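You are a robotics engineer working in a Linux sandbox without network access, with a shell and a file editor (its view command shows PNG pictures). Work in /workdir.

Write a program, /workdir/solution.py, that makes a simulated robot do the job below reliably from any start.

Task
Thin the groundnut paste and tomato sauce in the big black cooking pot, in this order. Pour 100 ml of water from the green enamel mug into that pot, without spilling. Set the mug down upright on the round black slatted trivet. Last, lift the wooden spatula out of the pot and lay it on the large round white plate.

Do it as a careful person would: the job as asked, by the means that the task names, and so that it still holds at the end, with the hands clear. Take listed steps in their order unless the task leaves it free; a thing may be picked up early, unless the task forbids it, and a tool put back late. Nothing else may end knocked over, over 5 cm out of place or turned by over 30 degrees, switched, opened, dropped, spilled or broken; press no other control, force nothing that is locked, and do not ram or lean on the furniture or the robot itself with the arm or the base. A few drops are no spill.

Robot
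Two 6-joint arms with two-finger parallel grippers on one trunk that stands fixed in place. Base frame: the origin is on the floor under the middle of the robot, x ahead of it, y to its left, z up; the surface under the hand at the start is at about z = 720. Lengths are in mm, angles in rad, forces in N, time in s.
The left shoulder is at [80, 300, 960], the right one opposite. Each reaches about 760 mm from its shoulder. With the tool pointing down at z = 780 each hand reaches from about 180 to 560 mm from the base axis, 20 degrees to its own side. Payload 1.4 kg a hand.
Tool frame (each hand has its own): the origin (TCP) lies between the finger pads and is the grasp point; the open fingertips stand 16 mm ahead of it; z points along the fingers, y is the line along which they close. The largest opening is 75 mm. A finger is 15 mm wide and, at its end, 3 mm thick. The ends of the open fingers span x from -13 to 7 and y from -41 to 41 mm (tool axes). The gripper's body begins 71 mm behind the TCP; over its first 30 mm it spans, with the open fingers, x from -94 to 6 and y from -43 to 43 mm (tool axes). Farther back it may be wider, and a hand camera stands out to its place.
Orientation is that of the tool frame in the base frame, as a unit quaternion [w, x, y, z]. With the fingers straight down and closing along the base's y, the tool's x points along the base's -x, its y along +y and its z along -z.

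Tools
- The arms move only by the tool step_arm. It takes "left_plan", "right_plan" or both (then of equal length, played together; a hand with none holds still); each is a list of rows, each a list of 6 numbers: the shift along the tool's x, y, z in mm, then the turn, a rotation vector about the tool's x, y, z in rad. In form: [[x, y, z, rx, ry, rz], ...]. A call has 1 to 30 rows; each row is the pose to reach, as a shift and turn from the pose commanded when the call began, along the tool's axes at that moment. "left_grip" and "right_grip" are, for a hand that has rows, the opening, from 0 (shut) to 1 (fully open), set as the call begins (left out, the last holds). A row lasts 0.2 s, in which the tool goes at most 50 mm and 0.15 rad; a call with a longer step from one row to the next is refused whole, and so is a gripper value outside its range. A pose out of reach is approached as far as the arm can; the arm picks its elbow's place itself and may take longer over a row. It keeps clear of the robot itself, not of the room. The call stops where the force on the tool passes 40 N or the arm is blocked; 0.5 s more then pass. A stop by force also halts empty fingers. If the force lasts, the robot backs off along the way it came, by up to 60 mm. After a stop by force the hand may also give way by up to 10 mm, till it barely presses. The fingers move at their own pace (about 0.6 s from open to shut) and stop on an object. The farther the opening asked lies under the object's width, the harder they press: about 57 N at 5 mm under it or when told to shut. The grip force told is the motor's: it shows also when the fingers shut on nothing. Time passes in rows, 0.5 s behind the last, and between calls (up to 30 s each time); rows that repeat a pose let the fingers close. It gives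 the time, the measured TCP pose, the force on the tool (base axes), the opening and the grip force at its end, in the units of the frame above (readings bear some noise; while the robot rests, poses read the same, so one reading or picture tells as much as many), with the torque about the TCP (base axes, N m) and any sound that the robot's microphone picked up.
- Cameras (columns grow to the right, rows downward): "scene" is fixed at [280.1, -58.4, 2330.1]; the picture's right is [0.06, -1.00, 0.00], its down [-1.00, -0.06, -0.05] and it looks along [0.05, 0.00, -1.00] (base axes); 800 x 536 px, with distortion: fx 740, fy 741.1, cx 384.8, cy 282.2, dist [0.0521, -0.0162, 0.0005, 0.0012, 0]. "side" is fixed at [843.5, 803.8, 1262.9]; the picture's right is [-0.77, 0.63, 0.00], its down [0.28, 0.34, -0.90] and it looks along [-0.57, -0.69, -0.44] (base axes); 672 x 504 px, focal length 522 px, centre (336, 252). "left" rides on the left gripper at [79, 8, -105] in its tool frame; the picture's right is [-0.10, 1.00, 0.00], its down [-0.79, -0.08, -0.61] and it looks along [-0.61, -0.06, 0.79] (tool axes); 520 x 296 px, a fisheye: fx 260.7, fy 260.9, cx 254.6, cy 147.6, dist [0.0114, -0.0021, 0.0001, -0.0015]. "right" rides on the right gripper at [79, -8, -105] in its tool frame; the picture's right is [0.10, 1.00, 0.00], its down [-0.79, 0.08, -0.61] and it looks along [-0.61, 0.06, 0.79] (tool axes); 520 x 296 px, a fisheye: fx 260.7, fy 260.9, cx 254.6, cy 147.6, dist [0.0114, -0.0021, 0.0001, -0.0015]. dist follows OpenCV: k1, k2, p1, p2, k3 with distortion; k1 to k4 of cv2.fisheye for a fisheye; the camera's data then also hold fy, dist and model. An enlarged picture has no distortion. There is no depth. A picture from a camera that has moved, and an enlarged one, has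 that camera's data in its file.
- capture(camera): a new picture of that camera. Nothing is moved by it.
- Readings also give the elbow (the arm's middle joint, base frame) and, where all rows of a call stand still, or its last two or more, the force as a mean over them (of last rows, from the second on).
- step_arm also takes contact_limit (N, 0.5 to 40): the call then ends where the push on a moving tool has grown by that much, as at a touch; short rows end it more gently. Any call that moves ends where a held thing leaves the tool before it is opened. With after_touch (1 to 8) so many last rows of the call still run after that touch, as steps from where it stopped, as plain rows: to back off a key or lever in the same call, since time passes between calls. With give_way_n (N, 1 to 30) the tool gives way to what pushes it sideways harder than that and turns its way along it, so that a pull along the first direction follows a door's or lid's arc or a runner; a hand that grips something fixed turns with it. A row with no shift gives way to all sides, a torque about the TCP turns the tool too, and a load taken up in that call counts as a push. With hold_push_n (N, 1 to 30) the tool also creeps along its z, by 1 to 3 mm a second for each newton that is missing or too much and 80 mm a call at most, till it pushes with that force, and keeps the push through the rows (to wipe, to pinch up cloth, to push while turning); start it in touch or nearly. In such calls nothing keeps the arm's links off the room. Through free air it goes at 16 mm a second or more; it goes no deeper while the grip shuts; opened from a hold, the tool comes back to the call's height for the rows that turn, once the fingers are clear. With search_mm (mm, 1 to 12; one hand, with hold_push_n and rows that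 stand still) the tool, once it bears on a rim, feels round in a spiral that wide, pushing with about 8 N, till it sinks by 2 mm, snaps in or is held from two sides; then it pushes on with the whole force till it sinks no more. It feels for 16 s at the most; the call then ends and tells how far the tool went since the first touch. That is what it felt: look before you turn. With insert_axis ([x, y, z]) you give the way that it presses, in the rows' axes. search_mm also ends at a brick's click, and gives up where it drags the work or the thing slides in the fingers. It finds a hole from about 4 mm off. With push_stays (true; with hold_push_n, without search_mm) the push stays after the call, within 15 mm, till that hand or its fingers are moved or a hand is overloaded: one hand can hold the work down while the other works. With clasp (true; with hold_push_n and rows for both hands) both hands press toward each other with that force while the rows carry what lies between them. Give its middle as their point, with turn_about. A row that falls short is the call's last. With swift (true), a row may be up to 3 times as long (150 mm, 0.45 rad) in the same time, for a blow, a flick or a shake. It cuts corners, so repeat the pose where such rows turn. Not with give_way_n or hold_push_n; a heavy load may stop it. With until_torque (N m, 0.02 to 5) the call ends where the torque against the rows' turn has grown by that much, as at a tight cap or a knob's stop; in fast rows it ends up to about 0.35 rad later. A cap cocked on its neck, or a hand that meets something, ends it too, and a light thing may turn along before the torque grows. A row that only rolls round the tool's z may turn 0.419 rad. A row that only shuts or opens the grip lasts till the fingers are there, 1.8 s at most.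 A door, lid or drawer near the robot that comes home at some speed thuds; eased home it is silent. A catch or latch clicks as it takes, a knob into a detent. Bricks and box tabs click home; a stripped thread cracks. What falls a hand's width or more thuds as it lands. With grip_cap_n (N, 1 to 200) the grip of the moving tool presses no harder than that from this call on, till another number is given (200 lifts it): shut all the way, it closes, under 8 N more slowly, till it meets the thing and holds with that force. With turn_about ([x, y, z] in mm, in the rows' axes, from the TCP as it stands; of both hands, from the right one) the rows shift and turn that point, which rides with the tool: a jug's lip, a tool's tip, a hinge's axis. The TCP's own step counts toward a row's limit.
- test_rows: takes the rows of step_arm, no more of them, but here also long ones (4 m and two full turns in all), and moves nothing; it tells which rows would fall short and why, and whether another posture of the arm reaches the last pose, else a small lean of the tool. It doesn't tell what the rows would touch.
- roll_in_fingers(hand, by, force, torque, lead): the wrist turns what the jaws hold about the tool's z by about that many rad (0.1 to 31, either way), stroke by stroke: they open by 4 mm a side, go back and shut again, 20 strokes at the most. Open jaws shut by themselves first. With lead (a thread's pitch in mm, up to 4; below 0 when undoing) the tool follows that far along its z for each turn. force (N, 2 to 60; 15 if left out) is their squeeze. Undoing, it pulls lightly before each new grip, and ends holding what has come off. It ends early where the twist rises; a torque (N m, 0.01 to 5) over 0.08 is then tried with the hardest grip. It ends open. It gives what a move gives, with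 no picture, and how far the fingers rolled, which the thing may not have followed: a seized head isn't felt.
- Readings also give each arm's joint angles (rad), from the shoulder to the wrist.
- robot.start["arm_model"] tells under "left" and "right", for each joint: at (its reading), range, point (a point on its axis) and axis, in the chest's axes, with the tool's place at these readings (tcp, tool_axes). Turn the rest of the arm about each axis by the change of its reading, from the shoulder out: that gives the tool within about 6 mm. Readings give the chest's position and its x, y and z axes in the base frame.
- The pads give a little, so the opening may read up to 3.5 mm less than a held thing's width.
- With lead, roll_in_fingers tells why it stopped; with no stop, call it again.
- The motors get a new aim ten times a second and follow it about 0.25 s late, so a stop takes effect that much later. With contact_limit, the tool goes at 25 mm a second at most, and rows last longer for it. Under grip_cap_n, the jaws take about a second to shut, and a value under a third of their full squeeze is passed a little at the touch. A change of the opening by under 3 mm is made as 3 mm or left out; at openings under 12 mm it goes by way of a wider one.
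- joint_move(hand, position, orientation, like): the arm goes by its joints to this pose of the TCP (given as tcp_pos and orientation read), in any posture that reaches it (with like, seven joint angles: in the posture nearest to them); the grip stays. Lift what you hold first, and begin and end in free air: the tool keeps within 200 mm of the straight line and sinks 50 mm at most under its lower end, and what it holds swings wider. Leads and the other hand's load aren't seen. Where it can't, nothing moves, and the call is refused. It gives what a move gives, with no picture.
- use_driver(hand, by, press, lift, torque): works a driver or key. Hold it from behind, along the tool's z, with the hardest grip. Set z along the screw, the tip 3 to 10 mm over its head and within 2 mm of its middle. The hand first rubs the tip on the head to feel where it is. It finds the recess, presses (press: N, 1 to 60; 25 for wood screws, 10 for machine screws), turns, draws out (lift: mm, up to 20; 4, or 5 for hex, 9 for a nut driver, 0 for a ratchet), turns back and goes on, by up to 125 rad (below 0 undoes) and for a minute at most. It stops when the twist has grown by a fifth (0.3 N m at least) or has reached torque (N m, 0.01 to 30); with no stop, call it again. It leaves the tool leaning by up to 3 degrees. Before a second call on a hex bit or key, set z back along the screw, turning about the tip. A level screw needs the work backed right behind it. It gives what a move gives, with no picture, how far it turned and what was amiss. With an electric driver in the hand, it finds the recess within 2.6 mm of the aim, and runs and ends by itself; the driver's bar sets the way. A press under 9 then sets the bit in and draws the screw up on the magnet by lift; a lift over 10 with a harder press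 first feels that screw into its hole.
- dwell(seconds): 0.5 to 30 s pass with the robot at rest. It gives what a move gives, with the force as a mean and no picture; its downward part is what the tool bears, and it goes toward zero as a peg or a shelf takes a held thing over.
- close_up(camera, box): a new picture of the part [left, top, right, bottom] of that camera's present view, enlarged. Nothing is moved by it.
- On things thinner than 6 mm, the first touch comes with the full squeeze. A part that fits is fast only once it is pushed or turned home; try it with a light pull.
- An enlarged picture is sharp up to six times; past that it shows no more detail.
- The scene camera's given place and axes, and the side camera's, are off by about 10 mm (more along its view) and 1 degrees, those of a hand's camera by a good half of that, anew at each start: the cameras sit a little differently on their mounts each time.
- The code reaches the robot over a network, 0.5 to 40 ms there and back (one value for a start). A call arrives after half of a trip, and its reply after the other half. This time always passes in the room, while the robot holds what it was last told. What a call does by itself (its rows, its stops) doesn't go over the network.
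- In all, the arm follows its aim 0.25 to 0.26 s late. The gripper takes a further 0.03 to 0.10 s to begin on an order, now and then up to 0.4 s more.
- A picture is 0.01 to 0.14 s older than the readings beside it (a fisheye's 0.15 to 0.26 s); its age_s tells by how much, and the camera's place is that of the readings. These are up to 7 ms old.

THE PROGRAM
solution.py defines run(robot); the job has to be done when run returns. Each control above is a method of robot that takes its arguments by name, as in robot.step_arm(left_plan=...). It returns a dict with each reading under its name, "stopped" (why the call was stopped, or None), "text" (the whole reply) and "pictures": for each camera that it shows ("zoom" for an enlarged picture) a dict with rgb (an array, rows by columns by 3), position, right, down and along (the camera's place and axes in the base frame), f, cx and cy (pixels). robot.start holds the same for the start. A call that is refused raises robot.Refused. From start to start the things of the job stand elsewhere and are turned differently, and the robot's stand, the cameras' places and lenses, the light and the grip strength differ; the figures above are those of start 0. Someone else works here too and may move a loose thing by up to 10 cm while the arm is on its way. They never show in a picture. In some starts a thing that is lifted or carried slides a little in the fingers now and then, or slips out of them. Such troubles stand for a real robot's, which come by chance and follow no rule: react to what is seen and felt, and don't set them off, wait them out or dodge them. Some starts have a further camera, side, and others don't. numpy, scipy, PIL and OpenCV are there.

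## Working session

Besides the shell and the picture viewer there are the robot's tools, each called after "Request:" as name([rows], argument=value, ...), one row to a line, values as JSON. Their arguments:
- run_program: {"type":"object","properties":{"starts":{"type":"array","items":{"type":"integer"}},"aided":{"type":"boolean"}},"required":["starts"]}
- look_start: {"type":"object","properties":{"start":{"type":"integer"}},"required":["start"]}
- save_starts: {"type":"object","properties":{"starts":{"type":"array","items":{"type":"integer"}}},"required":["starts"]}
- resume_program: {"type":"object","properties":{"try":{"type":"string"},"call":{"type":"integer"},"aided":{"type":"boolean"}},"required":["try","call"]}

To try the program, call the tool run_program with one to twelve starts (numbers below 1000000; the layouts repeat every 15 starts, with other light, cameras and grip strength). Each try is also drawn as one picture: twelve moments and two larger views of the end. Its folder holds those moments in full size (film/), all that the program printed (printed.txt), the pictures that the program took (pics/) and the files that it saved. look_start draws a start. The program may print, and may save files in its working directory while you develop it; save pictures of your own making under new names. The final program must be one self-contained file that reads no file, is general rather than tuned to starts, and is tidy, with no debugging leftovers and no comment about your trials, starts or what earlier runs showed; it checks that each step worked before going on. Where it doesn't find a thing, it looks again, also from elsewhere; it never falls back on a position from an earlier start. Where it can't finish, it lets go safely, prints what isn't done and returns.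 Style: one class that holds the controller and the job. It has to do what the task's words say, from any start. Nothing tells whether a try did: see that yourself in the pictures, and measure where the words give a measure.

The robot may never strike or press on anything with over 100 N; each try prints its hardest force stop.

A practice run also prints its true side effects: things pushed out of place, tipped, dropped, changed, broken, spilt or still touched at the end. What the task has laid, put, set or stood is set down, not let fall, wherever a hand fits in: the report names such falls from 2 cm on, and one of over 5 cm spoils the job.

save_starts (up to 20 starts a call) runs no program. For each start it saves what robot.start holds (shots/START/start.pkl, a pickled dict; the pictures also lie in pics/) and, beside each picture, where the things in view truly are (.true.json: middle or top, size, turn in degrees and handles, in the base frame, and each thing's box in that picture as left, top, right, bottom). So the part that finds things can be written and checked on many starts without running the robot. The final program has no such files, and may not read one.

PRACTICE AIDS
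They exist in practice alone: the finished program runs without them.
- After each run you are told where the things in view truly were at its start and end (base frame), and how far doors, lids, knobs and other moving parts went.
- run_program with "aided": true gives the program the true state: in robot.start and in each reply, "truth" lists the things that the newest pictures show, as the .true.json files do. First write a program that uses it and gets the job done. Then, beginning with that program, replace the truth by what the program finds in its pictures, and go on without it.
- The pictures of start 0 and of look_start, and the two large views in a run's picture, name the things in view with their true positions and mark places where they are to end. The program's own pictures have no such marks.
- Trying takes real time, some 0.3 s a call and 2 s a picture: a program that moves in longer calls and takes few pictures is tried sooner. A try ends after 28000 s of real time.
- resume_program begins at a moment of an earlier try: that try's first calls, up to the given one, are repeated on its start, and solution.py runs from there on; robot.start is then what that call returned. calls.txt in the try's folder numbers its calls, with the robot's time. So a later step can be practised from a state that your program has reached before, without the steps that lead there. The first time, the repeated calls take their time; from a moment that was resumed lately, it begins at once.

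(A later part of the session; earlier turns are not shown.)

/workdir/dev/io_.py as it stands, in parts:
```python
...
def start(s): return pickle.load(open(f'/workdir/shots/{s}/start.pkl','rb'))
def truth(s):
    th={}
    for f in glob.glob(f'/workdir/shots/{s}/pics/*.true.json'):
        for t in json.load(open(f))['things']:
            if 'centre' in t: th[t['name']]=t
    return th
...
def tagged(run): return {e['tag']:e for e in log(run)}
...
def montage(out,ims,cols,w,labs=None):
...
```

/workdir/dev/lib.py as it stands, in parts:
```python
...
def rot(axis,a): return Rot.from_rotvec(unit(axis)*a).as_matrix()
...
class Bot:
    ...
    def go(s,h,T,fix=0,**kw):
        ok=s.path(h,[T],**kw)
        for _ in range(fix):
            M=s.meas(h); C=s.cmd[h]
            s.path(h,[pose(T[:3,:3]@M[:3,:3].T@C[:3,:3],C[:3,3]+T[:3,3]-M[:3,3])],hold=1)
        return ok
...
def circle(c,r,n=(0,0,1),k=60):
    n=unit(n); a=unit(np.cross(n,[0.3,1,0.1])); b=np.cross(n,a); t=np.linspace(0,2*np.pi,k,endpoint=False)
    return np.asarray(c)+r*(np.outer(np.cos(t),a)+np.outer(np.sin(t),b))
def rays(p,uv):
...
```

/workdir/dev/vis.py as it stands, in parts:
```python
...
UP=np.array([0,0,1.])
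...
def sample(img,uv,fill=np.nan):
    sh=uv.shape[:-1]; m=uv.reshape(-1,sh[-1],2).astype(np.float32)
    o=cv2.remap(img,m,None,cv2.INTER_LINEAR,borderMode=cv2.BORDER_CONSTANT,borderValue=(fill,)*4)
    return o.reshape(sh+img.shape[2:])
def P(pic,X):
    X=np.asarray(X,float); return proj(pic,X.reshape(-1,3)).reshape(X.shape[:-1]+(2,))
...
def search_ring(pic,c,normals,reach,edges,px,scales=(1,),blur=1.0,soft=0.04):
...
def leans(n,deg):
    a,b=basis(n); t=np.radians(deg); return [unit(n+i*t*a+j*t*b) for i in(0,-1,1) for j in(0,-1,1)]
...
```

View /workdir/view/a.png

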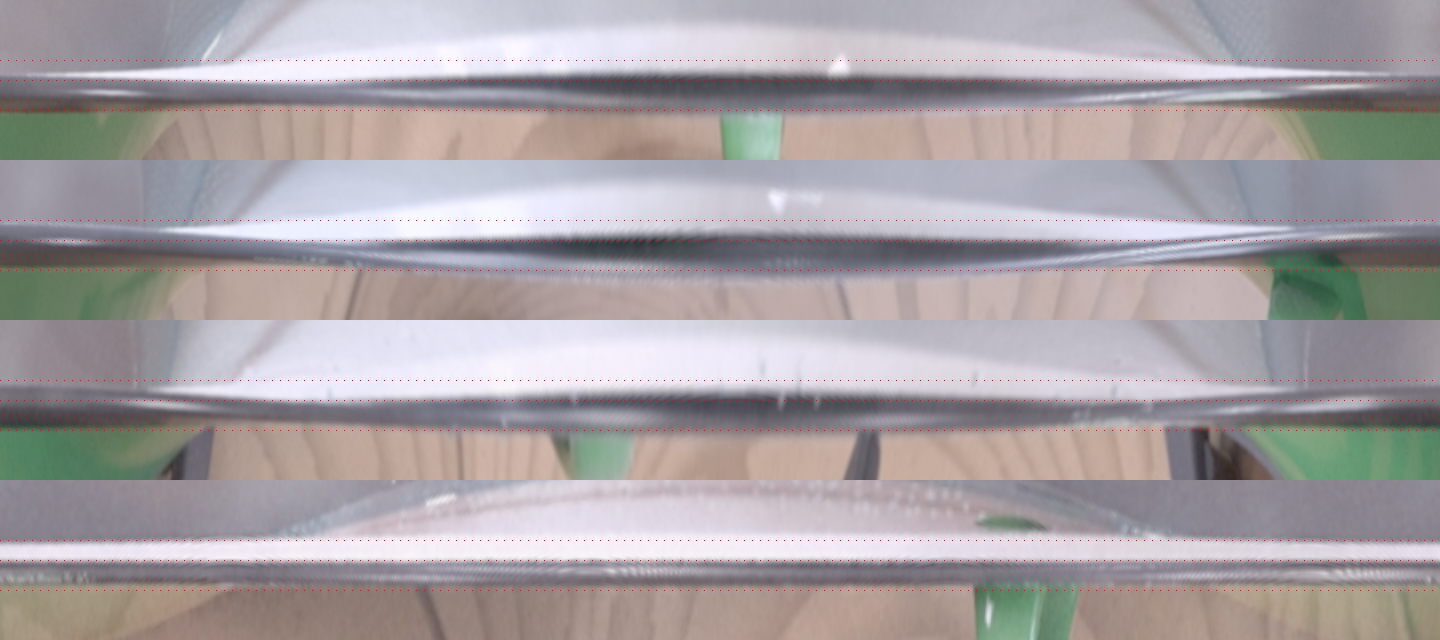

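```bash
cd /workdir/dev; cat > t_geo2.py <<'E'
from vis import *; from io_ import *
ims=[]
for r in ('004_start0','004_start11'):
    e=tagged(r)['sc_pot']; p=e['pic']; m=tr(e,'black cooking pot'); s=tr(e,'wooden spatula')
    c0=np.array(m['centre'])+[0,0,58]
    sc,c,n=search_ring(p,c0,[UP],60,[(134,1),(143,-1)],2.,scales=np.arange(.92,1.09,.01))
    print(sc,c-c0,s)
    off=c-c0
    R=rot(UP,np.radians(s['yaw']))@rot([0,1,0],np.radians(s['tilt']))
    x=np.arange(-190,190,.25); y=np.arange(-50,50,.25)
    X=np.array(s['centre'])+off+x[None,:,None]*R[:,0]+y[:,None,None]*R[:,1]
    im=sample(p['rgb'],P(p,X),0); im[::40,::4]=(0,255,255); im[::4,::80]=(0,255,255); ims.append(im)
e=tagged('004_start0')['sp_look']; p=e['pic']; s=tr(e,'wooden spatula'); m=tr(e,'black cooking pot'); c0=np.array(m['centre'])+[0,0,58]
sc,c,n=search_ring(p,c0,leans(UP,3),60,[(134,1),(143,-1)],2.,scales=np.arange(.85,1.15,.01)); print(sc,c-c0,n)
R=rot(UP,np.radians(s['yaw']))@rot([0,1,0],np.radians(s['tilt']))
X=np.array(s['centre'])+c-c0+x[None,:,None]*R[:,0]+y[:,None,None]*R[:,1]
im=sample(p['rgb'],P(p,X),0); im[::40,::4]=(0,255,255); im[::4,::80]=(0,255,255); ims.append(im)
montage('a.png',ims,1,1520)
ims=[]
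for r in ('004_start0','004_start11'):
  for k in ('clear_r','clear_l'):
    im=tagged(r)[k]['pic']['rgb'][90:230,130:390]; ims.append((255*(im/255.)**.6))
montage('b.png',ims,2,780)
E
python t_geo2.py
```

```text
0.7603421211242676 [ -9.49 -16.28  57.39] {'name': 'wooden spatula', 'centre': [420.0, -55.0, 816.0], 'size': [330.0, 67.0, 8.0], 'yaw': 64.0, 'tilt': 34, 'foot_top_z': [721.0, 911.0]}
0.7515389919281006 [-13.24  -6.07  33.19] {'name': 'wooden spatula', 'centre': [420.0, 131.0, 816.0], 'size': [330.0, 67.0, 8.0], 'yaw': 64.0, 'tilt': 34, 'foot_top_z': [721.0, 911.0]}
0.31000834703445435 [-3.73  9.43 -8.21] [ 0.05 -0.05  1.  ]
```

View /workdir/view/a.png

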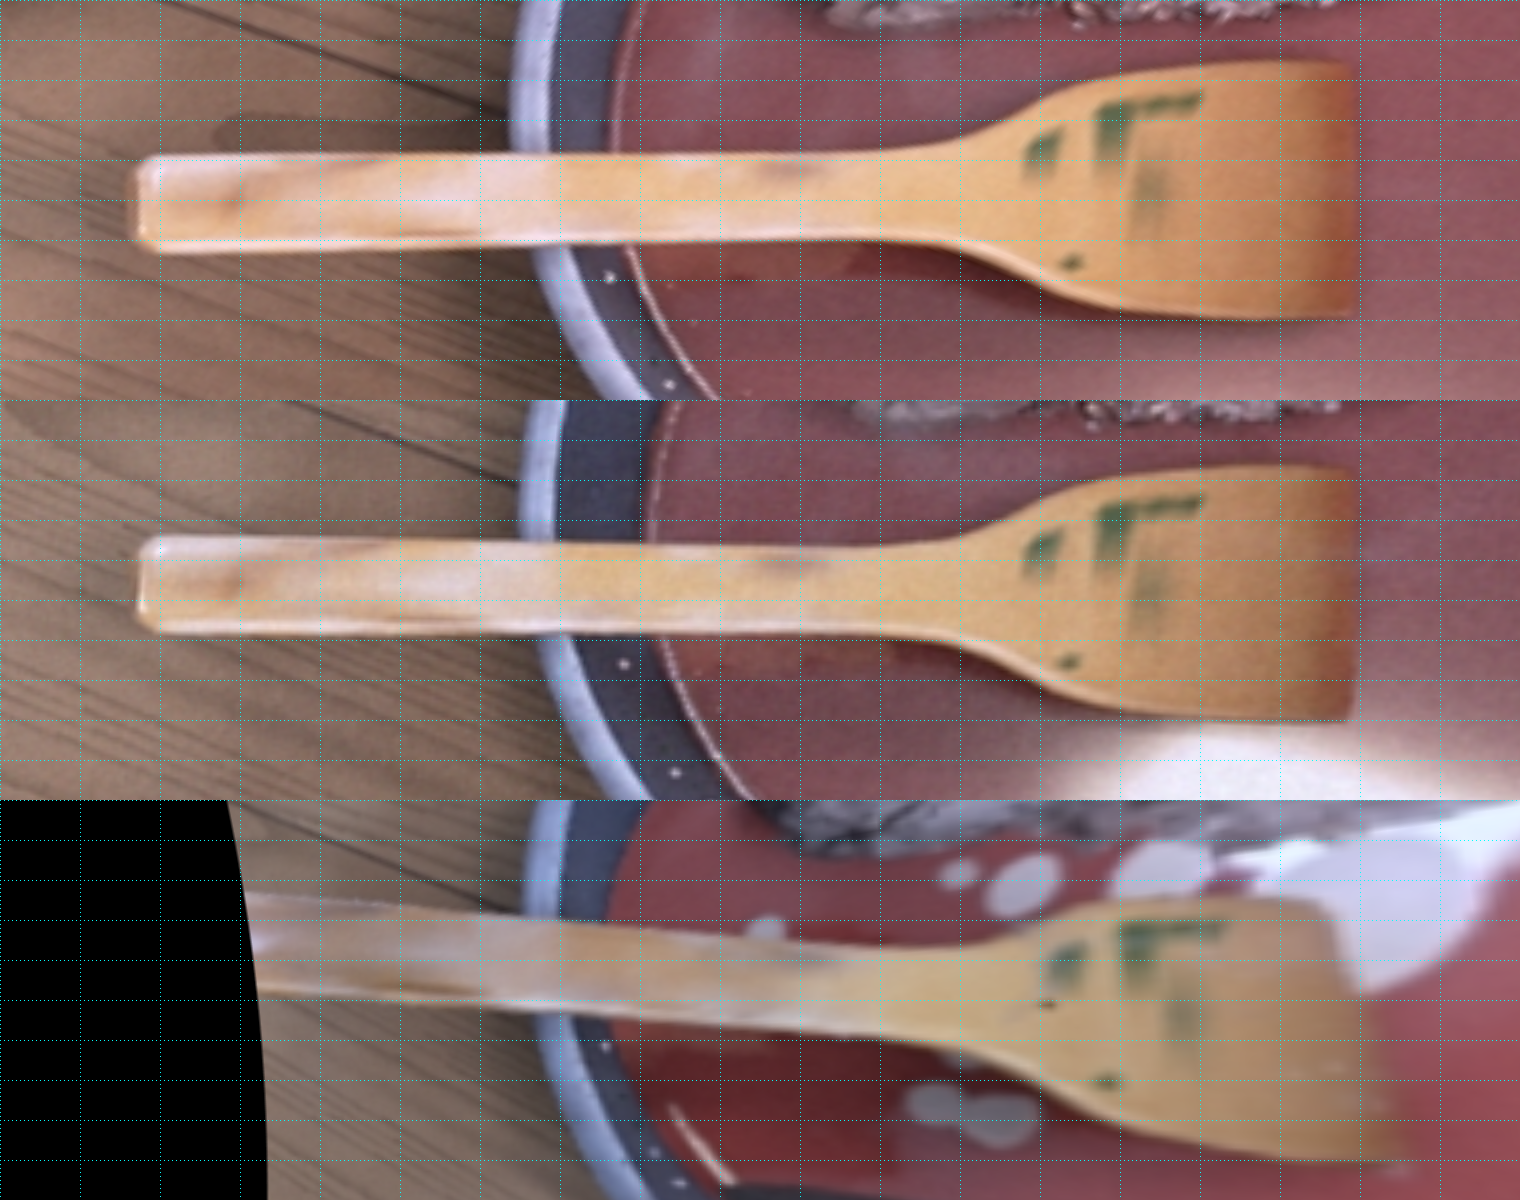

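View /workdir/view/b.png

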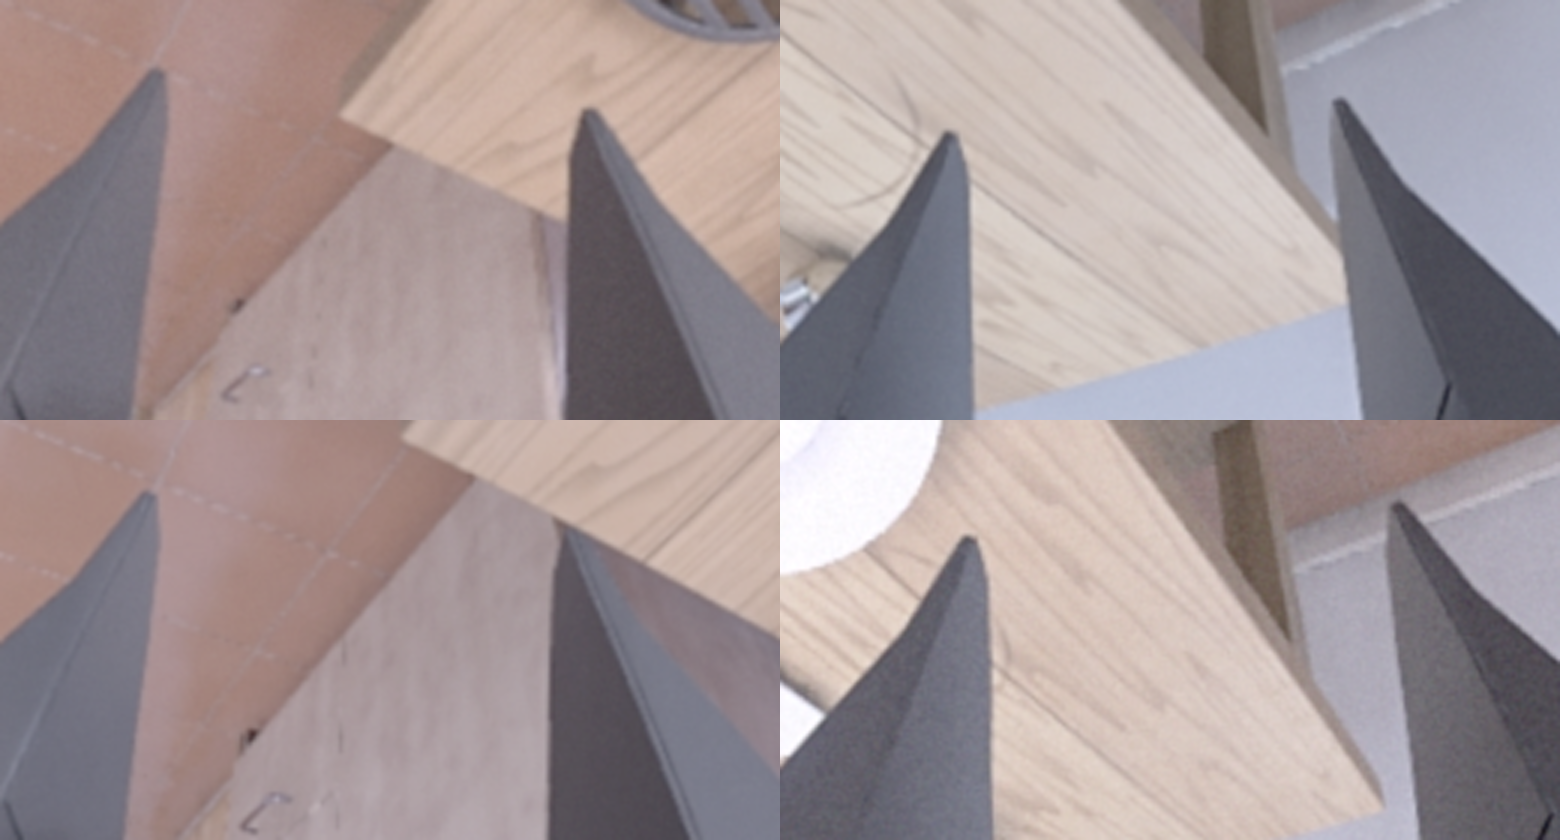

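```bash
cd /workdir/dev; mkdir -p src; cat > src/a_geom.py <<'E'
"""Pour 100 ml of water from the mug into the pot, stand the mug on the trivet, lay the spatula on the plate.

The scene camera gives rough places.  The hand cameras, calibrated on their own fingertips, give exact ones:
known outlines (rims, the spatula) are fitted to the edges in their pictures.  The right hand pinches the mug's
wall and pours, while the left hand's camera measures the mug's tilt; the left hand then moves the spatula.
Lengths are in mm, volumes in ml, forces in N, and angles in degrees wherever they are written out.
"""
import itertools

import cv2
import numpy as np
from scipy.ndimage import gaussian_filter1d
from scipy.optimize import brentq, least_squares
from scipy.spatial.transform import Rotation

X, Y, Z = np.eye(3)
inv, norm = np.linalg.inv, np.linalg.norm

TABLE_Z = 720.0
MUG_RIM, MUG_BEAD, MUG_BORE, MUG_HEIGHT = 41.7, 1.3, 37.5, 78.7
POT_RIM, POT_BEAD, POT_HEIGHT = 138.5, 4.5, 115.5
PLATE_RADIUS, PLATE_HEIGHT = 135.0, 24.0
TRIVET_RADIUS, TRIVET_HEIGHT = 90.0, 18.0
# Half the spatula's width along its length, from the handle's end to the blade's edge.
SPATULA = np.array([[-160, 12.2], [-60, 11.4], [20, 10.8], [38, 11.8], [50, 15], [63, 21.5], [76, 27.3],
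                    [95, 30.5], [120, 32], [140, 32]])
# The outline of one open finger as its camera sees it (tool frame), from the inner edge round the tip.
FINGER = np.array([[-30, 37.5, -20], [-7.5, 37.5, 16], [4, 37.5, 16], [4, 40.5, 16], [5, 44, -5], [5, 50, -20]])


# ---------------------------------------------------------------- geometry

def unit(v):
    return v / norm(v, axis=-1, keepdims=True)


def shift(x=0.0, y=0.0, z=0.0):
    pose = np.eye(4)
    pose[:3, 3] = x, y, z
    return pose


def twist(move):
    """The pose made of a shift and a rotation vector."""
    pose = shift(*move[:3])
    pose[:3, :3] = Rotation.from_rotvec(move[3:]).as_matrix()
    return pose


def untwist(pose):
    return np.r_[pose[:3, 3], Rotation.from_matrix(pose[:3, :3]).as_rotvec()]


def turn(axis, degrees):
    return twist(np.r_[0, 0, 0, unit(np.asarray(axis, float)) * np.radians(degrees)])


def apply(pose, points):
    return points @ pose[:3, :3].T + pose[:3, 3]


def spin(degrees):
    """The level unit vector (or vectors) at this heading."""
    angle = np.radians(degrees)
    return np.stack([np.cos(angle), np.sin(angle), np.zeros_like(angle)], -1)


def heading(v):
    return np.degrees(np.arctan2(v[1], v[0]))


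def wrap(degrees):
    return (degrees + 180) % 360 - 180


def angle_between(a, b):
    return np.degrees(np.arccos(np.clip(unit(a) @ unit(b), -1, 1)))


def fingers_down(yaw, pitch):
    """The tool's orientation with its fingers pitched forward from straight down, heading along yaw."""
    return turn(Z, yaw) @ turn(Y, 180 - pitch)

E
cat > src/b_vis.py <<'E'

# ---------------------------------------------------------------- pictures

def camera_pose(picture):
    pose = shift(*picture['position'])
    pose[:3, :3] = Rotation.from_matrix(np.array([picture[k] for k in ('right', 'down', 'along')]).T).as_matrix()
    return pose


def project(view, points):
    """The pixels of points of the base frame."""
    local = (points - view['pose'][:3, 3]) @ view['pose'][:3, :3]
    depth = local[..., 2:]
    if view.get('model') == 'fisheye':
        radius = norm(local[..., :2], axis=-1, keepdims=True) + 1e-9
        angle = np.arctan2(radius, depth)
        flat = local[..., :2] / radius * angle * np.polyval([*view['dist'][::-1], 1], angle ** 2)
    else:
        flat = local[..., :2] / np.maximum(depth, 1e-3)
        if view.get('model') == 'radial':
            k1, k2, p1, p2, k3 = view['dist']
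            square = np.minimum((flat ** 2).sum(-1, keepdims=True), 1)
            flat = flat * (np.polyval([k3, k2, k1, 1], square) + 2 * (flat @ [p2, p1])[..., None]) + square * [p2, p1]
    return flat * [view['f'], view.get('fy', view['f'])] + [view['cx'], view['cy']]


def sample(image, pixels):
    """The image's values at a grid of pixels; not a number outside it."""
    return cv2.remap(image, pixels.astype(np.float32), None, cv2.INTER_LINEAR, borderValue=(np.nan,) * 4)


def ring(radius, bead=0.0, inner=0.0, outer=0.0, count=120):
    """The outline of a round rim; inner and outer weigh its edges, above zero if the rim is the darker side."""
    out = spin(np.linspace(0, 360, count, endpoint=False))

    def outline(eye):
        side = unit(np.cross(np.cross(Z, out), eye - radius * out)) * np.sign(eye[2])
        edges = [(radius * out + sign * bead * side, weight * sign * side)
                 for sign, weight in ((-1, inner), (1, outer)) if weight]
        return tuple(np.concatenate(part) for part in zip(*edges))
    return outline


def polyline(corners, spacing):
    """Evenly spaced points on a line through the corners, with the line's direction at each."""
    run = np.r_[0, np.cumsum(norm(np.diff(corners, axis=0), axis=1))]
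    at = np.arange(spacing / 2, run[-1], spacing)
    points = np.stack([np.interp(at, run, axis) for axis in corners.T], -1)
    return points, unit(np.diff(corners, axis=0))[np.searchsorted(run, at) - 1]


def spatula_outline(eye):
    half = np.c_[SPATULA, np.zeros(len(SPATULA))]
    points, along = polyline(np.r_[half[::-1], half * [1, -1, 1]], 3.0)
    return points, unit(np.cross(along, points - eye)) * np.sign(eye[2])


def finger_outline(eye):
    parts = []
    for side in (1, -1):
        points, along = polyline(FINGER * [1, side, 1], 1.5)
        parts.append((points, side * unit(np.cross(along, points - eye))))
    return tuple(np.concatenate(part) for part in zip(*parts))


MUG_OUTLINE = ring(MUG_RIM, MUG_BEAD, inner=1, outer=0.5)
POT_OUTLINE = ring(POT_RIM, POT_BEAD, inner=-1, outer=-0.7)
PLATE_OUTLINE = ring(PLATE_RADIUS, outer=-1)
TRIVET_OUTLINE = ring(TRIVET_RADIUS, outer=1)


def search(view, outline, poses, reach, step, scales=(1,), image='grey'):
    """Slide an outline over the picture within the plane of each pose; give the best score and its pose.

    An outline is a function of the eye's place that gives points and, at each, the way to the brighter side.
    """
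    best = -1.0, poses[0]
    for pose in poses:
        eye = inv(pose)[:3] @ view['pose'][:, 3]
        points, across = outline(eye)
        flat, nudged = (eye + (p - eye) * eye[2] / (eye[2] - p[:, 2:]) for p in (points, points + 0.01 * across))
        ways = (unit(nudged - flat) * norm(across, axis=1)[:, None] / norm(across, axis=1).sum())[:, :2]
        size = np.ceil(abs(flat[:, :2]).max(0) * max(scales) / step).astype(int) + 2
        slide = int(reach / step)
        grid = np.stack(np.meshgrid(*(np.arange(-n - slide, n + slide + 1) * step for n in size), [0]), -1)[:, :, 0]
        plane = cv2.GaussianBlur(sample(view[image], project(view, apply(pose, grid))), (5, 5), 0.9)
        slope = np.nan_to_num(np.stack(np.gradient(plane)[::-1], -1) / (abs(plane[..., None]) + 15))
        slope /= norm(slope, axis=-1, keepdims=True) + 0.04
        for scale in scales:
            kernel = np.zeros((2 * size[1] + 1, 2 * size[0] + 1, 2), np.float32)
            columns, rows = (np.round(flat[:, :2] * scale / step).astype(int) + size).T
            np.add.at(kernel, (rows, columns), ways)
            _, score, _, spot = cv2.minMaxLoc(cv2.matchTemplate(slope, kernel, cv2.TM_CCORR))
            if score > best[0]:
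                centre = np.r_[(np.array(spot) - slide) * step, 0]
                best = score, pose @ shift(*(eye + (centre - eye) / scale))
    return best


def fit(view, outline, pose, reaches, spread=(30, 10), image='grey'):
    """Move an outline onto the nearest edges; give the share of it that then lies on one, and its pose.

    reaches are the ever narrower bands (mm) that are searched; spread says how far (mm, degrees) the pose may go.
    """
    first, eye = pose, view['pose'][:, 3]
    spread = np.repeat(spread, 3) if len(spread) == 2 else np.array(spread)
    spread = spread * np.repeat([1, np.pi / 180], 3)
    smooth = cv2.GaussianBlur(view[image], (5, 5), 0.7)
    for reach in reaches:
        points, across = outline(inv(pose)[:3] @ eye)
        pixels = project(view, apply(pose, points))
        normals = (project(view, apply(pose, points + 0.01 * unit(across))) - pixels) * 100
        zoom, normals = np.median(norm(normals, axis=1)), unit(normals)
        band = max(2.0, reach * zoom)
        offsets = np.arange(-band - 1, band + 1.1, 0.5)
        profiles = sample(smooth, pixels[:, None] + offsets[:, None] * normals[:, None])
        rise = np.nan_to_num(np.gradient(profiles, axis=1) / (abs(profiles).mean(1, keepdims=True) + 15))
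        peaks = (rise[:, 1:-1] >= rise[:, :-2]) & (rise[:, 1:-1] > rise[:, 2:])
        index = (rise[:, 1:-1] * peaks * np.exp(-0.5 * (offsets[1:-1] / band) ** 2)).argmax(1)
        rows = np.arange(len(index))
        before, top, after = (rise[rows, index + k] for k in range(3))
        offset = offsets[index + 1] + 0.25 * np.clip((before - after) / np.minimum(before - 2 * top + after, -1e-9), -2, 2)
        edges = pixels + offset[:, None] * normals
        found = peaks[rows, index] & (top > 0.008)
        weight = norm(across, axis=1) * found * np.minimum(top / 0.04, 1)
        tolerance = max(0.4, band / 5)

        def misfit(move):
            moved = pose @ twist(move)
            gaps = ((project(view, apply(moved, points)) - edges) * normals).sum(1) / tolerance
            return gaps, untwist(inv(first) @ moved) / spread

        def cost(move):
            gaps, strain = misfit(move)
            return np.r_[np.sign(gaps) * np.sqrt(weight * np.log1p(gaps ** 2)), strain]

        move = least_squares(cost, np.zeros(6), x_scale=spread, method='lm', max_nfev=150).x
        on_edge = found & (abs(misfit(move)[0]) < 2.5)
        pose = pose @ twist(move)
    return np.average(on_edge, weights=norm(across, axis=1)), pose


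def make_view(picture, pose):
    """A picture with its camera's pose and the channels that outlines are sought in."""
    rgb = picture['rgb'].astype(np.float32)
    red, green, blue = np.moveaxis(rgb, -1, 0)
    return dict(picture, rgb=rgb, pose=pose, grey=rgb.mean(-1), wood=0.2 * red + 1.3 * green - blue)


def leaning(pose, degrees):
    """The pose, and the pose tipped to each of eight sides."""
    return [pose] + [pose @ turn(spin(way), degrees) for way in range(0, 360, 45)]
E
cat > dv.py <<'E'
import sys,time,pickle,glob,json
from io_ import *
for _f in sorted(glob.glob('/workdir/dev/src/*.py')): exec(compile(open(_f).read(),_f,'exec'))
np.set_printoptions(precision=2,suppress=True,linewidth=170)
def V(p): return make_view(p,camera_pose(p))
def overlay(v,items,scale=1,gamma=1):
    im=(255*(v['rgb']/255)**gamma).astype(np.uint8)
    if scale!=1: im=cv2.resize(im,None,fx=scale,fy=scale,interpolation=cv2.INTER_CUBIC)
    im=np.ascontiguousarray(im)
    for o,T,*col in items:
        pts=apply(T,o(inv(T)[:3]@v['pose'][:,3])[0]) if callable(o) else apply(T,o)
        for u,w in (project(v,pts)+.5)*scale-.5:
            if abs(u)<1e4 and abs(w)<1e4: cv2.circle(im,(int(u*16),int(w*16)),12,col[0] if col else (255,0,255),-1,cv2.LINE_AA,4)
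    return im
def tcp(r,h):
    q=r[h+'_orientation']; T=shift(*r[h+'_tcp_pos']); T[:3,:3]=Rotation.from_quat([q[1],q[2],q[3],q[0]]).as_matrix(); return T
E
cat > t_fing.py <<'E'
from dv import *
import lib
e=tagged('004_start0')['clear_r']; p=e['pic']; T=e['right']
def bp(uv,ax,val):
    d=lib.rays(p,(np.array(uv)+.5)/3-.5+[130,90])[0]@T[:3,:3]; o=apply(inv(T),p['position']); return o+d*(val-o[ax])/d[ax]
for uv in((163,70),(167,118),(135,415)): print(bp(uv,1,-37.5),bp(uv,2,16))
for uv in((583,110),(570,160),(567,415)): print(bp(uv,1,37.5),bp(uv,2,16))
for uv in((152,70),(78,163),(0,222),(595,108),(662,218),(780,340)): print(bp(uv,0,4))
E
python t_fing.py
```

```text
[ 10.51 -37.5    8.96] [  6.27 -39.35  16.  ]
[  0.18 -37.5    9.66] [ -4.2  -39.16  16.  ]
[-31.85 -37.5  -31.44] [-104.05  -56.89   16.  ]
[ 6.52 37.5  13.84] [ 5.19 38.33 16.  ]
[-4.34 37.5  12.99] [-6.48 38.67 16.  ]
[-32.71  37.5  -25.28] [-91.07  61.24  16.  ]
[  4.   -42.41  19.51]
[  4.   -47.65 -10.04]
[  4.   -55.37 -25.26]
[ 4.   41.81 19.13]
[  4.    46.11 -12.67]
[  4.    58.09 -38.63]
```

```bash
cd /workdir/dev; cat > t_fing2.py <<'E'
from dv import *
import dv
F=np.array([[-32,37.5,-28],[-6,37.5,16],[5,37.5,16],[5,40.5,16],[4,46.5,-12],[4,54,-28.]])
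items=[]
for s in range(20):
    st=start(s)
    for h in('left','right'):
        items.append((s,h,V(st['pictures'][h]),tcp(st,h)))
print([ (it[1],apply(inv(it[3]),it[2]['pose'][:3,3])) for it in items[:6]])
def locate(v,T):
    cam=v['pose']; 
    # search plane: through the tips, facing the camera
    sc,P=search(v,lambda e:(lambda p,d:(apply(inv(K),p),d@K[:3,:3]))(*finger_outline(apply(K,e))),[T@K],14,.5,np.arange(.9,1.11,.025))
    return sc,P@inv(K)
K=shift(5,0,16)@turn(Y,143)
for it in range(4):
    dv.FINGER[:]=F; globals()['FINGER']=dv.FINGER
    D=[];good=[]
    for s,h,v,T in items:
        sc,P=locate(v,T); sh,P=fit(v,finger_outline,P,(2,1,.6),(6,.6))
        d=untwist(inv(T)@P); d[3:]=np.degrees(d[3:])
        if it==3: print(s,h,round(sc,2),round(sh,2),d)
        if sh>.6: D.append(d); good.append((v,P))
    D=np.array(D); print(len(D),D.mean(0),D.std(0))
    E=[]
    for v,P in good:
        pts,ac=finger_outline(inv(P)[:3]@v['pose'][:,3]); px=project(v,apply(P,pts)); nv=unit(project(v,apply(P,pts+.01*ac))-px)
        o=np.arange(-3,3.01,.1); pr=sample(cv2.GaussianBlur(v['grey'],(5,5),.7),px[:,None]+o[:,None]*nv[:,None]); g=gaussian_filter1d(pr,5,axis=1,order=1)
        ok=g.max(1)>.6; E.append((v,P,(px+o[g.argmax(1)][:,None]*nv)[ok]))
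    free=[(0,0),(1,0),(2,0),(3,1),(4,1),(4,2),(5,1)]
    def mk(x):
        G=F.copy()
        for (i,j),d in zip(free,x): G[i,j]+=d
        G[3,0]=G[2,0]; return G
    def res(x):
        G=mk(x); out=[]
        for v,P,e in E:
            ds=[]
            for sd in(1,-1):
                c=np.concatenate([np.linspace(G[i],G[i+1],4,endpoint=False) for i in range(5)]+[G[-1:]])*[1,sd,1]
                u=project(v,apply(P,c)); a,b=u[:-1],u[1:]; t=np.clip(((e[:,None]-a)*(b-a)).sum(-1)/((b-a)**2).sum(-1),0,1)
                ds.append(norm(e[:,None]-a-t[...,None]*(b-a),axis=-1).min(1))
            out.append(np.min(ds,0))
        return np.r_[np.concatenate(out),x*.3]
    o=least_squares(res,np.zeros(len(free)),loss='cauchy',f_scale=.5,max_nfev=20); F=mk(o.x); print('med',np.median(abs(o.fun)))
    F[:,0]+=D[:,0].mean(); print(F.round(1).tolist())
montage('a.png',[overlay(v,[(finger_outline,P)],3,.6)[270:660,390:1170] for v,P in good[:6]],2,780)
E
time python t_fing2.py
```

```text
[('left', array([  80.84,    7.86, -105.87])), ('right', array([  79.03,   -8.5 , -104.13])), ('left', array([  78.6 ,    8.73, -105.58])), ('right', array([  80.07,   -8.13, -104.61])), ('left', array([  79.31,    6.68, -105.91])), ('right', array([  77.28,   -7.2 , -102.14]))]
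35 [-1.44 -0.01  2.23  0.12  0.55  0.16] [5.07 3.28 6.66 0.34 0.72 0.39]
med 0.20737636069650034
[[-37.1, 37.5, -28.0], [-6.4, 37.5, 16.0], [3.5, 37.5, 16.0], [3.5, 40.6, 16.0], [2.6, 46.1, -10.0], [2.6, 53.7, -28.0]]
37 [0.28 0.08 1.54 0.19 0.4  0.11] [4.73 3.25 6.64 0.33 0.52 0.46]
med 0.18901067372597102
[[-37.6, 37.5, -28.0], [-6.2, 37.5, 16.0], [3.7, 37.5, 16.0], [3.7, 40.7, 16.0], [2.8, 46.1, -9.9], [2.8, 53.7, -28.0]]
38 [-0.11  0.12  1.38  0.16  0.39  0.13] [4.8  3.21 6.51 0.33 0.5  0.43]
med 0.2015879793369682
[[-38.2, 37.5, -28.0], [-6.5, 37.5, 16.0], [3.5, 37.5, 16.0], [3.5, 40.7, 16.0], [2.7, 46.1, -9.8], [2.7, 53.7, -28.0]]
0 left 0.64 0.88 [-6.88 -3.26  6.61 -0.41  0.68 -0.68]
0 right 0.59 0.82 [ 3.75 -1.2  -1.53  0.09  0.1   0.27]
1 left 0.47 0.66 [-0.36  5.68  1.24 -0.38 -0.11  0.42]
1 right 0.61 0.86 [ 2.36 -0.26  0.85  0.06  0.53 -0.15]
2 left 0.65 0.86 [ 3.46  7.07 -2.04 -0.02  0.17  0.64]
2 right 0.62 0.88 [-12.42   2.6   10.88   0.17   0.41   0.36]
3 left 0.56 0.76 [ 3.99 -7.79 -3.3   0.22  1.3  -0.5 ]
3 right 0.41 0.71 [  3.32  -0.7  -11.     0.15   0.33   0.22]
4 left 0.56 0.74 [-1.9  -1.52  6.5   0.64 -0.74 -0.16]
4 right 0.6 0.82 [ 4.55 -4.85 -8.62  0.56 -0.12  0.03]
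5 left 0.36 0.53 [  5.11  -5.08 -10.89   0.26  -0.83  -0.25]
5 right 0.38 0.55 [-4.29  4.52  9.58 -0.08 -0.83  1.59]
6 left 0.7 0.86 [ 8.99 -3.8  -5.95  0.05  1.52 -0.03]
6 right 0.6 0.93 [-6.7   1.62 20.28  0.22  0.98  0.55]
7 left 0.61 0.89 [-1.25  0.67 -2.26 -0.24  0.37  0.64]
7 right 0.62 0.87 [ 0.58  1.63 -2.89  0.76  0.52 -0.27]
8 left 0.46 0.62 [ 6.73 -1.53 -2.22  0.08 -0.42 -0.16]
8 right 0.64 0.89 [-4.22 -1.63  0.69  0.46  0.67  0.57]
9 left 0.51 0.72 [ 0.75  1.45 -2.58 -0.15  0.25  0.61]
9 right 0.42 0.72 [ 3.54  0.76  6.81 -0.01  0.04  0.19]
10 left 0.47 0.62 [-8.68 -5.55  2.42 -0.47 -0.53  0.21]
10 right 0.63 0.84 [ 4.81 -1.45 -3.13  0.1   0.44 -0.1 ]
11 left 0.62 0.8 [ 0.65  4.24 -3.55 -0.12  0.21  0.14]
11 right 0.56 0.79 [ 1.26 -2.09  0.8   0.44  0.64  0.37]
12 left 0.5 0.75 [ 0.95  3.31  6.61  0.12 -0.19  0.1 ]
12 right 0.38 0.62 [-5.43  2.56 10.74  0.54  0.18  1.03]
13 left 0.73 0.94 [ 1.64  1.57 -2.2  -0.53 -0.32 -0.07]
13 right 0.5 0.75 [-7.31  0.52  6.86  0.43  0.65  0.66]
14 left 0.49 0.67 [-3.29 -0.91  4.47  0.32  0.13  0.06]
14 right 0.26 0.6 [-6.82  1.49  3.75  0.32  0.74  0.47]
15 left 0.69 0.9 [ 2.98 -2.27  2.72  0.41  0.7   0.07]
15 right 0.59 0.78 [-2.34  0.16  8.67  0.35  0.55  0.05]
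16 left 0.5 0.67 [-1.08  3.3   0.18  0.24 -0.21 -0.2 ]
16 right 0.61 0.88 [ 5.07  2.86  1.88 -0.18  0.29 -0.14]
17 left 0.6 0.87 [-1.94  7.15  2.92 -0.1   0.32 -0.16]
17 right 0.59 0.8 [ 3.01 -1.23 -5.37  0.45  0.95 -0.14]
18 left 0.67 0.91 [-2.37  1.69 12.56  0.26  0.71 -0.79]
18 right 0.44 0.74 [ 2.12 -1.71 -1.78  0.69  0.12  0.15]
19 left 0.42 0.68 [  8.92  -3.17 -11.37  -0.25   0.32   0.59]
19 right 0.57 0.83 [ 2.12 -0.78 -4.97  0.65  0.61 -0.13]
37 [0.25 0.09 1.08 0.15 0.33 0.12] [4.74 3.23 6.56 0.34 0.47 0.38]
med 0.18964590288549385
[[-38.3, 37.5, -28.0], [-6.5, 37.5, 16.0], [3.9, 37.5, 16.0], [3.9, 40.6, 16.0], [3.0, 46.1, -9.9], [3.0, 53.8, -28.0]]
real	0m26.127s
user	0m27.639s
sys	0m1.105s
```

View /workdir/view/a.png

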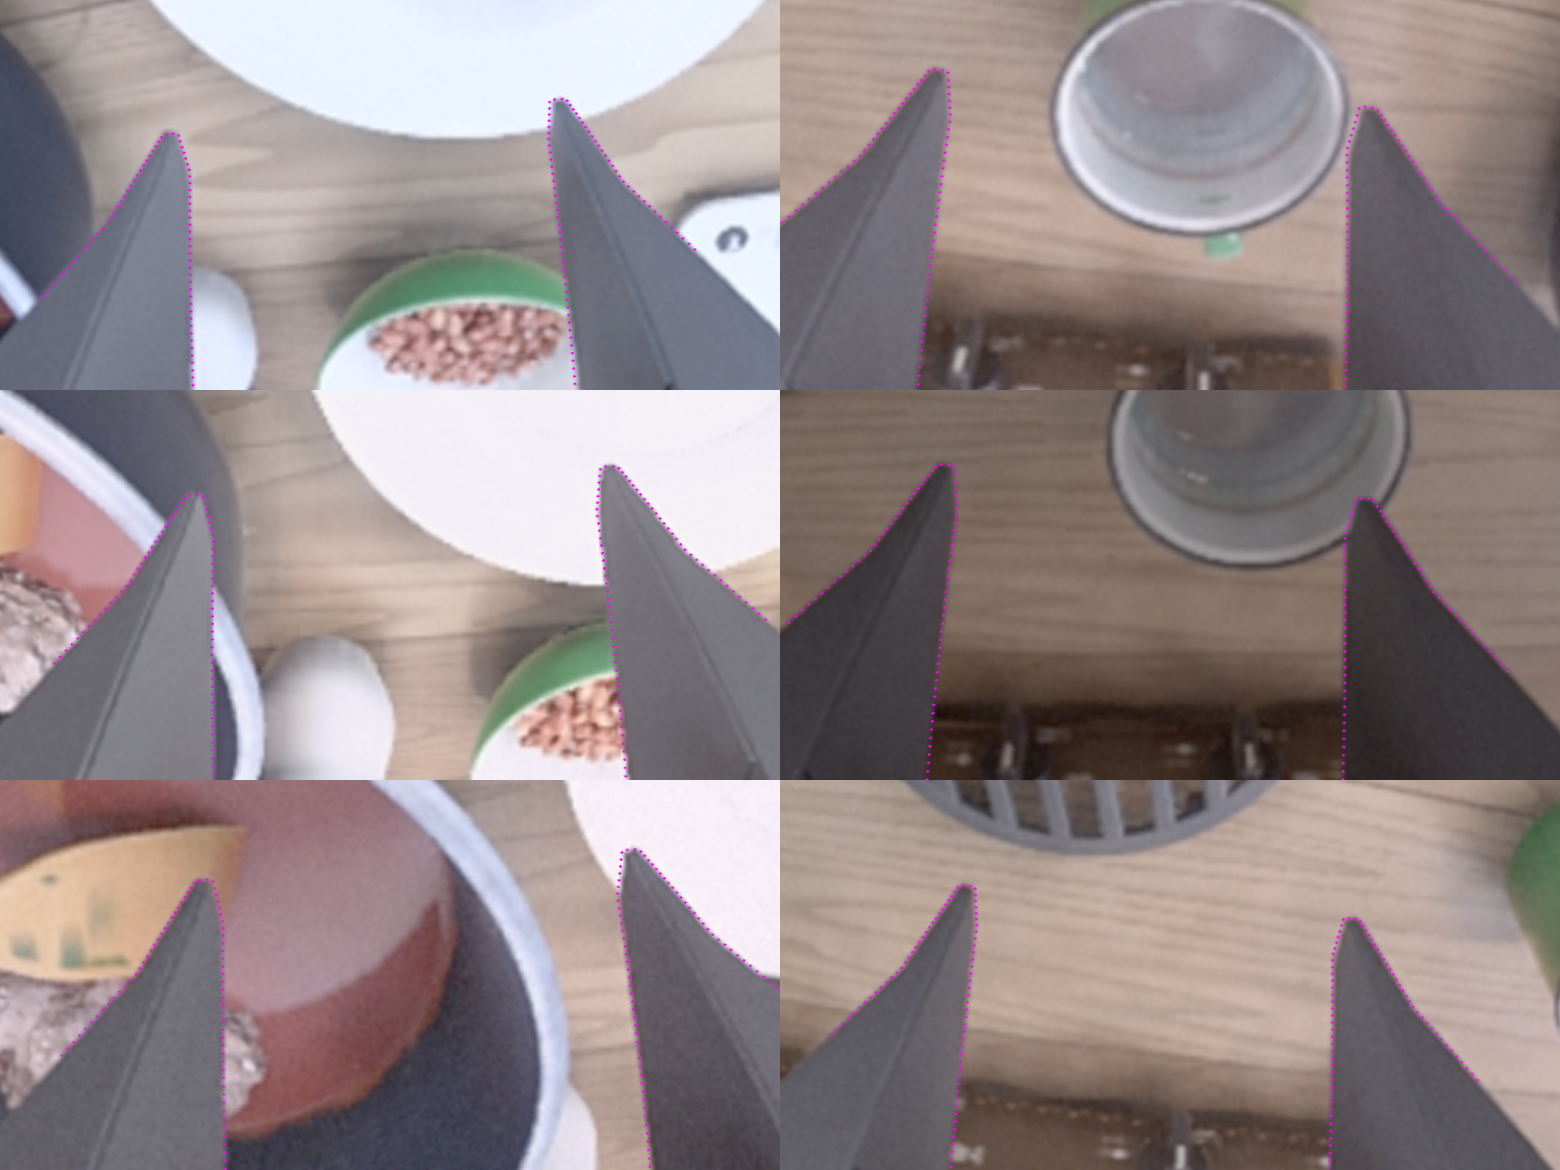

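```bash
cd /workdir/dev; python - <<'E'
import re
s=open('src/a_geom.py').read()
s=re.sub(r"FINGER = .*","FINGER = np.array([[-38.3, 37.5, -28], [-6.5, 37.5, 16], [3.9, 37.5, 16], [3.9, 40.6, 16], [3, 46.1, -9.9],\n                   [3, 53.8, -28]])",s)
open('src/a_geom.py','w').write(s)
E
cat > t_scene.py <<'E'
from dv import *
ims=[]
for s in range(20):
    st=start(s); th=truth(s); v=V(st['pictures']['scene']); t0=time.time()
    sp,pot=search(v,POT_OUTLINE,[shift(480,0,TABLE_Z+POT_HEIGHT)],450,3,np.arange(.92,1.09,.015))
    fp,pot=fit(v,POT_OUTLINE,pot,(4,3),(30,30,60,.1,.1,.1))
    dz=TABLE_Z+POT_HEIGHT-pot[2,3]; m=shift(*(v['pose'][:3,2]*dz/v['pose'][2,2])); v['pose']=m@v['pose']; pot=m@pot
    s2,pl=search(v,PLATE_OUTLINE,[shift(420,350,TABLE_Z+PLATE_HEIGHT)],350,3)
    s3,tv=search(v,TRIVET_OUTLINE,[shift(420,-400,TABLE_Z+TRIVET_HEIGHT)],300,3)
    t1=time.time()
    s4,spa=search(v,spatula_outline,[shift(pot[0,3],pot[1,3],816)@turn(Z,y)@turn(Y,34) for y in range(0,360,4)],150,3,image='wood')
    f4,spa=fit(v,spatula_outline,spa,(5,3),(20,20,2,2,2,8),image='wood')
    mu=np.array(th['enamel mug']['centre']) if 'enamel mug' in th else np.array([480,-200,760])
    s5,mg=search(v,MUG_OUTLINE,[shift(mu[0],mu[1],799)],70,1.5)
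    e=lambda n,T:(T[:2,3]-th[n]['centre'][:2]).round(0) if n in th else None
    print(s,'pot %.2f %.2f %4.0f'%(sp,fp,dz),e('black cooking pot',pot),'pl %.2f'%s2,e('dinner plate',pl),'tv %.2f'%s3,e('trivet',tv),'sp %.2f %.2f'%(s4,f4),e('wooden spatula',spa),round(heading(spa[:,0])),'mug %.2f'%s5,e('enamel mug',mg),'%.1f %.1f'%(t1-t0,time.time()-t1))
    ims.append(overlay(v,[(POT_OUTLINE,pot),(PLATE_OUTLINE,pl),(TRIVET_OUTLINE,tv),(spatula_outline,spa,(0,255,255)),(MUG_OUTLINE,mg)]))
montage('a.png',ims[:12],3,520)
E
time python t_scene.py
```

```text
0 pot 0.80 0.78  -70 [ -6. -17.] pl 0.42 [  6. -22.] tv 0.60 [ -2. -10.] sp 0.78 0.98 [ -9. -11.] 63 mug 0.12 [10. -6.] 0.2 0.5
1 pot 0.65 0.89  -44 [-24. -27.] pl 0.44 [-23. -45.] tv 0.50 [-22.  -9.] sp 0.74 0.94 [-30. -11.] 64 mug 0.27 [ -8. -16.] 0.2 0.5
2 pot 0.45 0.48  -82 [19.  1.] pl 0.56 [ 25. -14.] tv 0.62 [19. 29.] sp 0.68 0.84 [-0. 15.] 63 mug 0.48 [34. 18.] 0.2 0.5
3 pot 0.80 0.79  -22 [ 18. -15.] pl 0.39 [ 24. -34.] tv 0.34 [23. 12.] sp 0.76 0.93 [33. -3.] 63 mug 0.31 [33. -3.] 0.2 0.5
4 pot 0.66 0.66  -30 [-18.   5.] pl 0.46 [-14. -11.] tv 0.51 [-21.  26.] sp 0.75 1.00 [-19.  19.] 63 mug 0.38 [-8. 18.] 0.2 0.5
5 pot 0.70 0.74  -47 [-5.  3.] pl 0.31 [ -9. -11.] tv 0.33 [ 9. 32.] sp 0.75 0.94 [17.  1.] 64 mug 0.50 [-6.  4.] 0.2 0.5
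6 pot 0.79 0.77  -55 [-16.  22.] pl 0.41 [-7. 17.] tv 0.49 [-25.  43.] sp 0.80 0.97 [-21.  25.] 64 mug 0.32 [-6. 30.] 0.2 0.5
7 pot 0.78 0.75  -60 [-7. 13.] pl 0.41 [-2.  3.] tv 0.50 [-8. 37.] sp 0.75 0.93 [12. 15.] 63 mug 0.44 [-14.  39.] 0.2 0.5
8 pot 0.69 0.74  -48 [-2.  5.] pl 0.47 [-2. -9.] tv 0.42 [ 3. 42.] sp 0.78 0.99 [-12.  17.] 63 mug 0.37 [ 8. 18.] 0.2 0.5
9 pot 0.63 0.74  -55 [  9. -15.] pl 0.41 [ 16. -32.] tv 0.41 [9. 3.] sp 0.74 0.95 [9. 2.] 63 mug 0.35 [24. -4.] 0.2 0.5
10 pot 0.59 0.57  -49 [  9. -13.] pl 0.49 [ 12. -29.] tv 0.44 [22. 12.] sp 0.76 0.95 [6. 7.] 64 mug 0.34 [ 22. -12.] 0.2 0.5
11 pot 0.60 0.49  -38 [-10.  -7.] pl 0.44 [-11. -22.] tv 0.43 [-1. 22.] sp 0.75 0.96 [-9.  1.] 64 mug 0.35 [8. 2.] 0.2 0.5
12 pot 0.57 0.67  -34 [19. 14.] pl 0.51 [29.  5.] tv 0.46 [19. 45.] sp 0.72 0.98 [20. 35.] 61 mug 0.42 [34. 30.] 0.2 0.5
13 pot 0.79 0.80  -52 [  8. -19.] pl 0.33 [  67. -333.] tv 0.43 [10. -1.] sp 0.72 0.96 [ 24. -17.] 65 mug 0.42 [ -9. -10.] 0.2 0.5
14 pot 0.71 0.70  -41 [ -3. -15.] pl 0.40 [ -1. -32.] tv 0.46 [3. 4.] sp 0.76 0.99 [-3.  3.] 63 mug 0.31 [10. -2.] 0.2 0.5
15 pot 0.78 0.96  -55 [  2. -17.] pl 0.44 [  9. -25.] tv 0.56 [13. -4.] sp 0.79 0.99 [ -5. -15.] 63 mug 0.14 [ -4. -69.] 0.2 0.5
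16 pot 0.77 0.69  -51 [-8.  3.] pl 0.35 [-128.  -84.] tv 0.42 [11. 39.] sp 0.65 0.81 [-0.  2.] 65 mug 0.28 [16. 15.] 0.2 0.5
17 pot 0.58 0.57  -32 [10. 20.] pl 0.61 [16. 13.] tv 0.50 [10. 59.] sp 0.60 0.48 [  5. -15.] -107 mug 0.43 [24. 38.] 0.2 0.6
18 pot 0.80 0.77  -62 [-5.  8.] pl 0.44 [ -3. -10.] tv 0.30 [-22.  33.] sp 0.78 0.98 [ 3. 24.] 64 mug 0.34 [10. 22.] 0.2 0.5
19 pot 0.57 0.52  -73 [-20.   6.] pl 0.36 [-20.  -5.] tv 0.54 [-18.  29.] sp 0.79 0.99 [-22.  24.] 63 mug 0.40 [-4. 21.] 0.2 0.5
real	0m14.829s
user	0m14.716s
sys	0m0.223s
```

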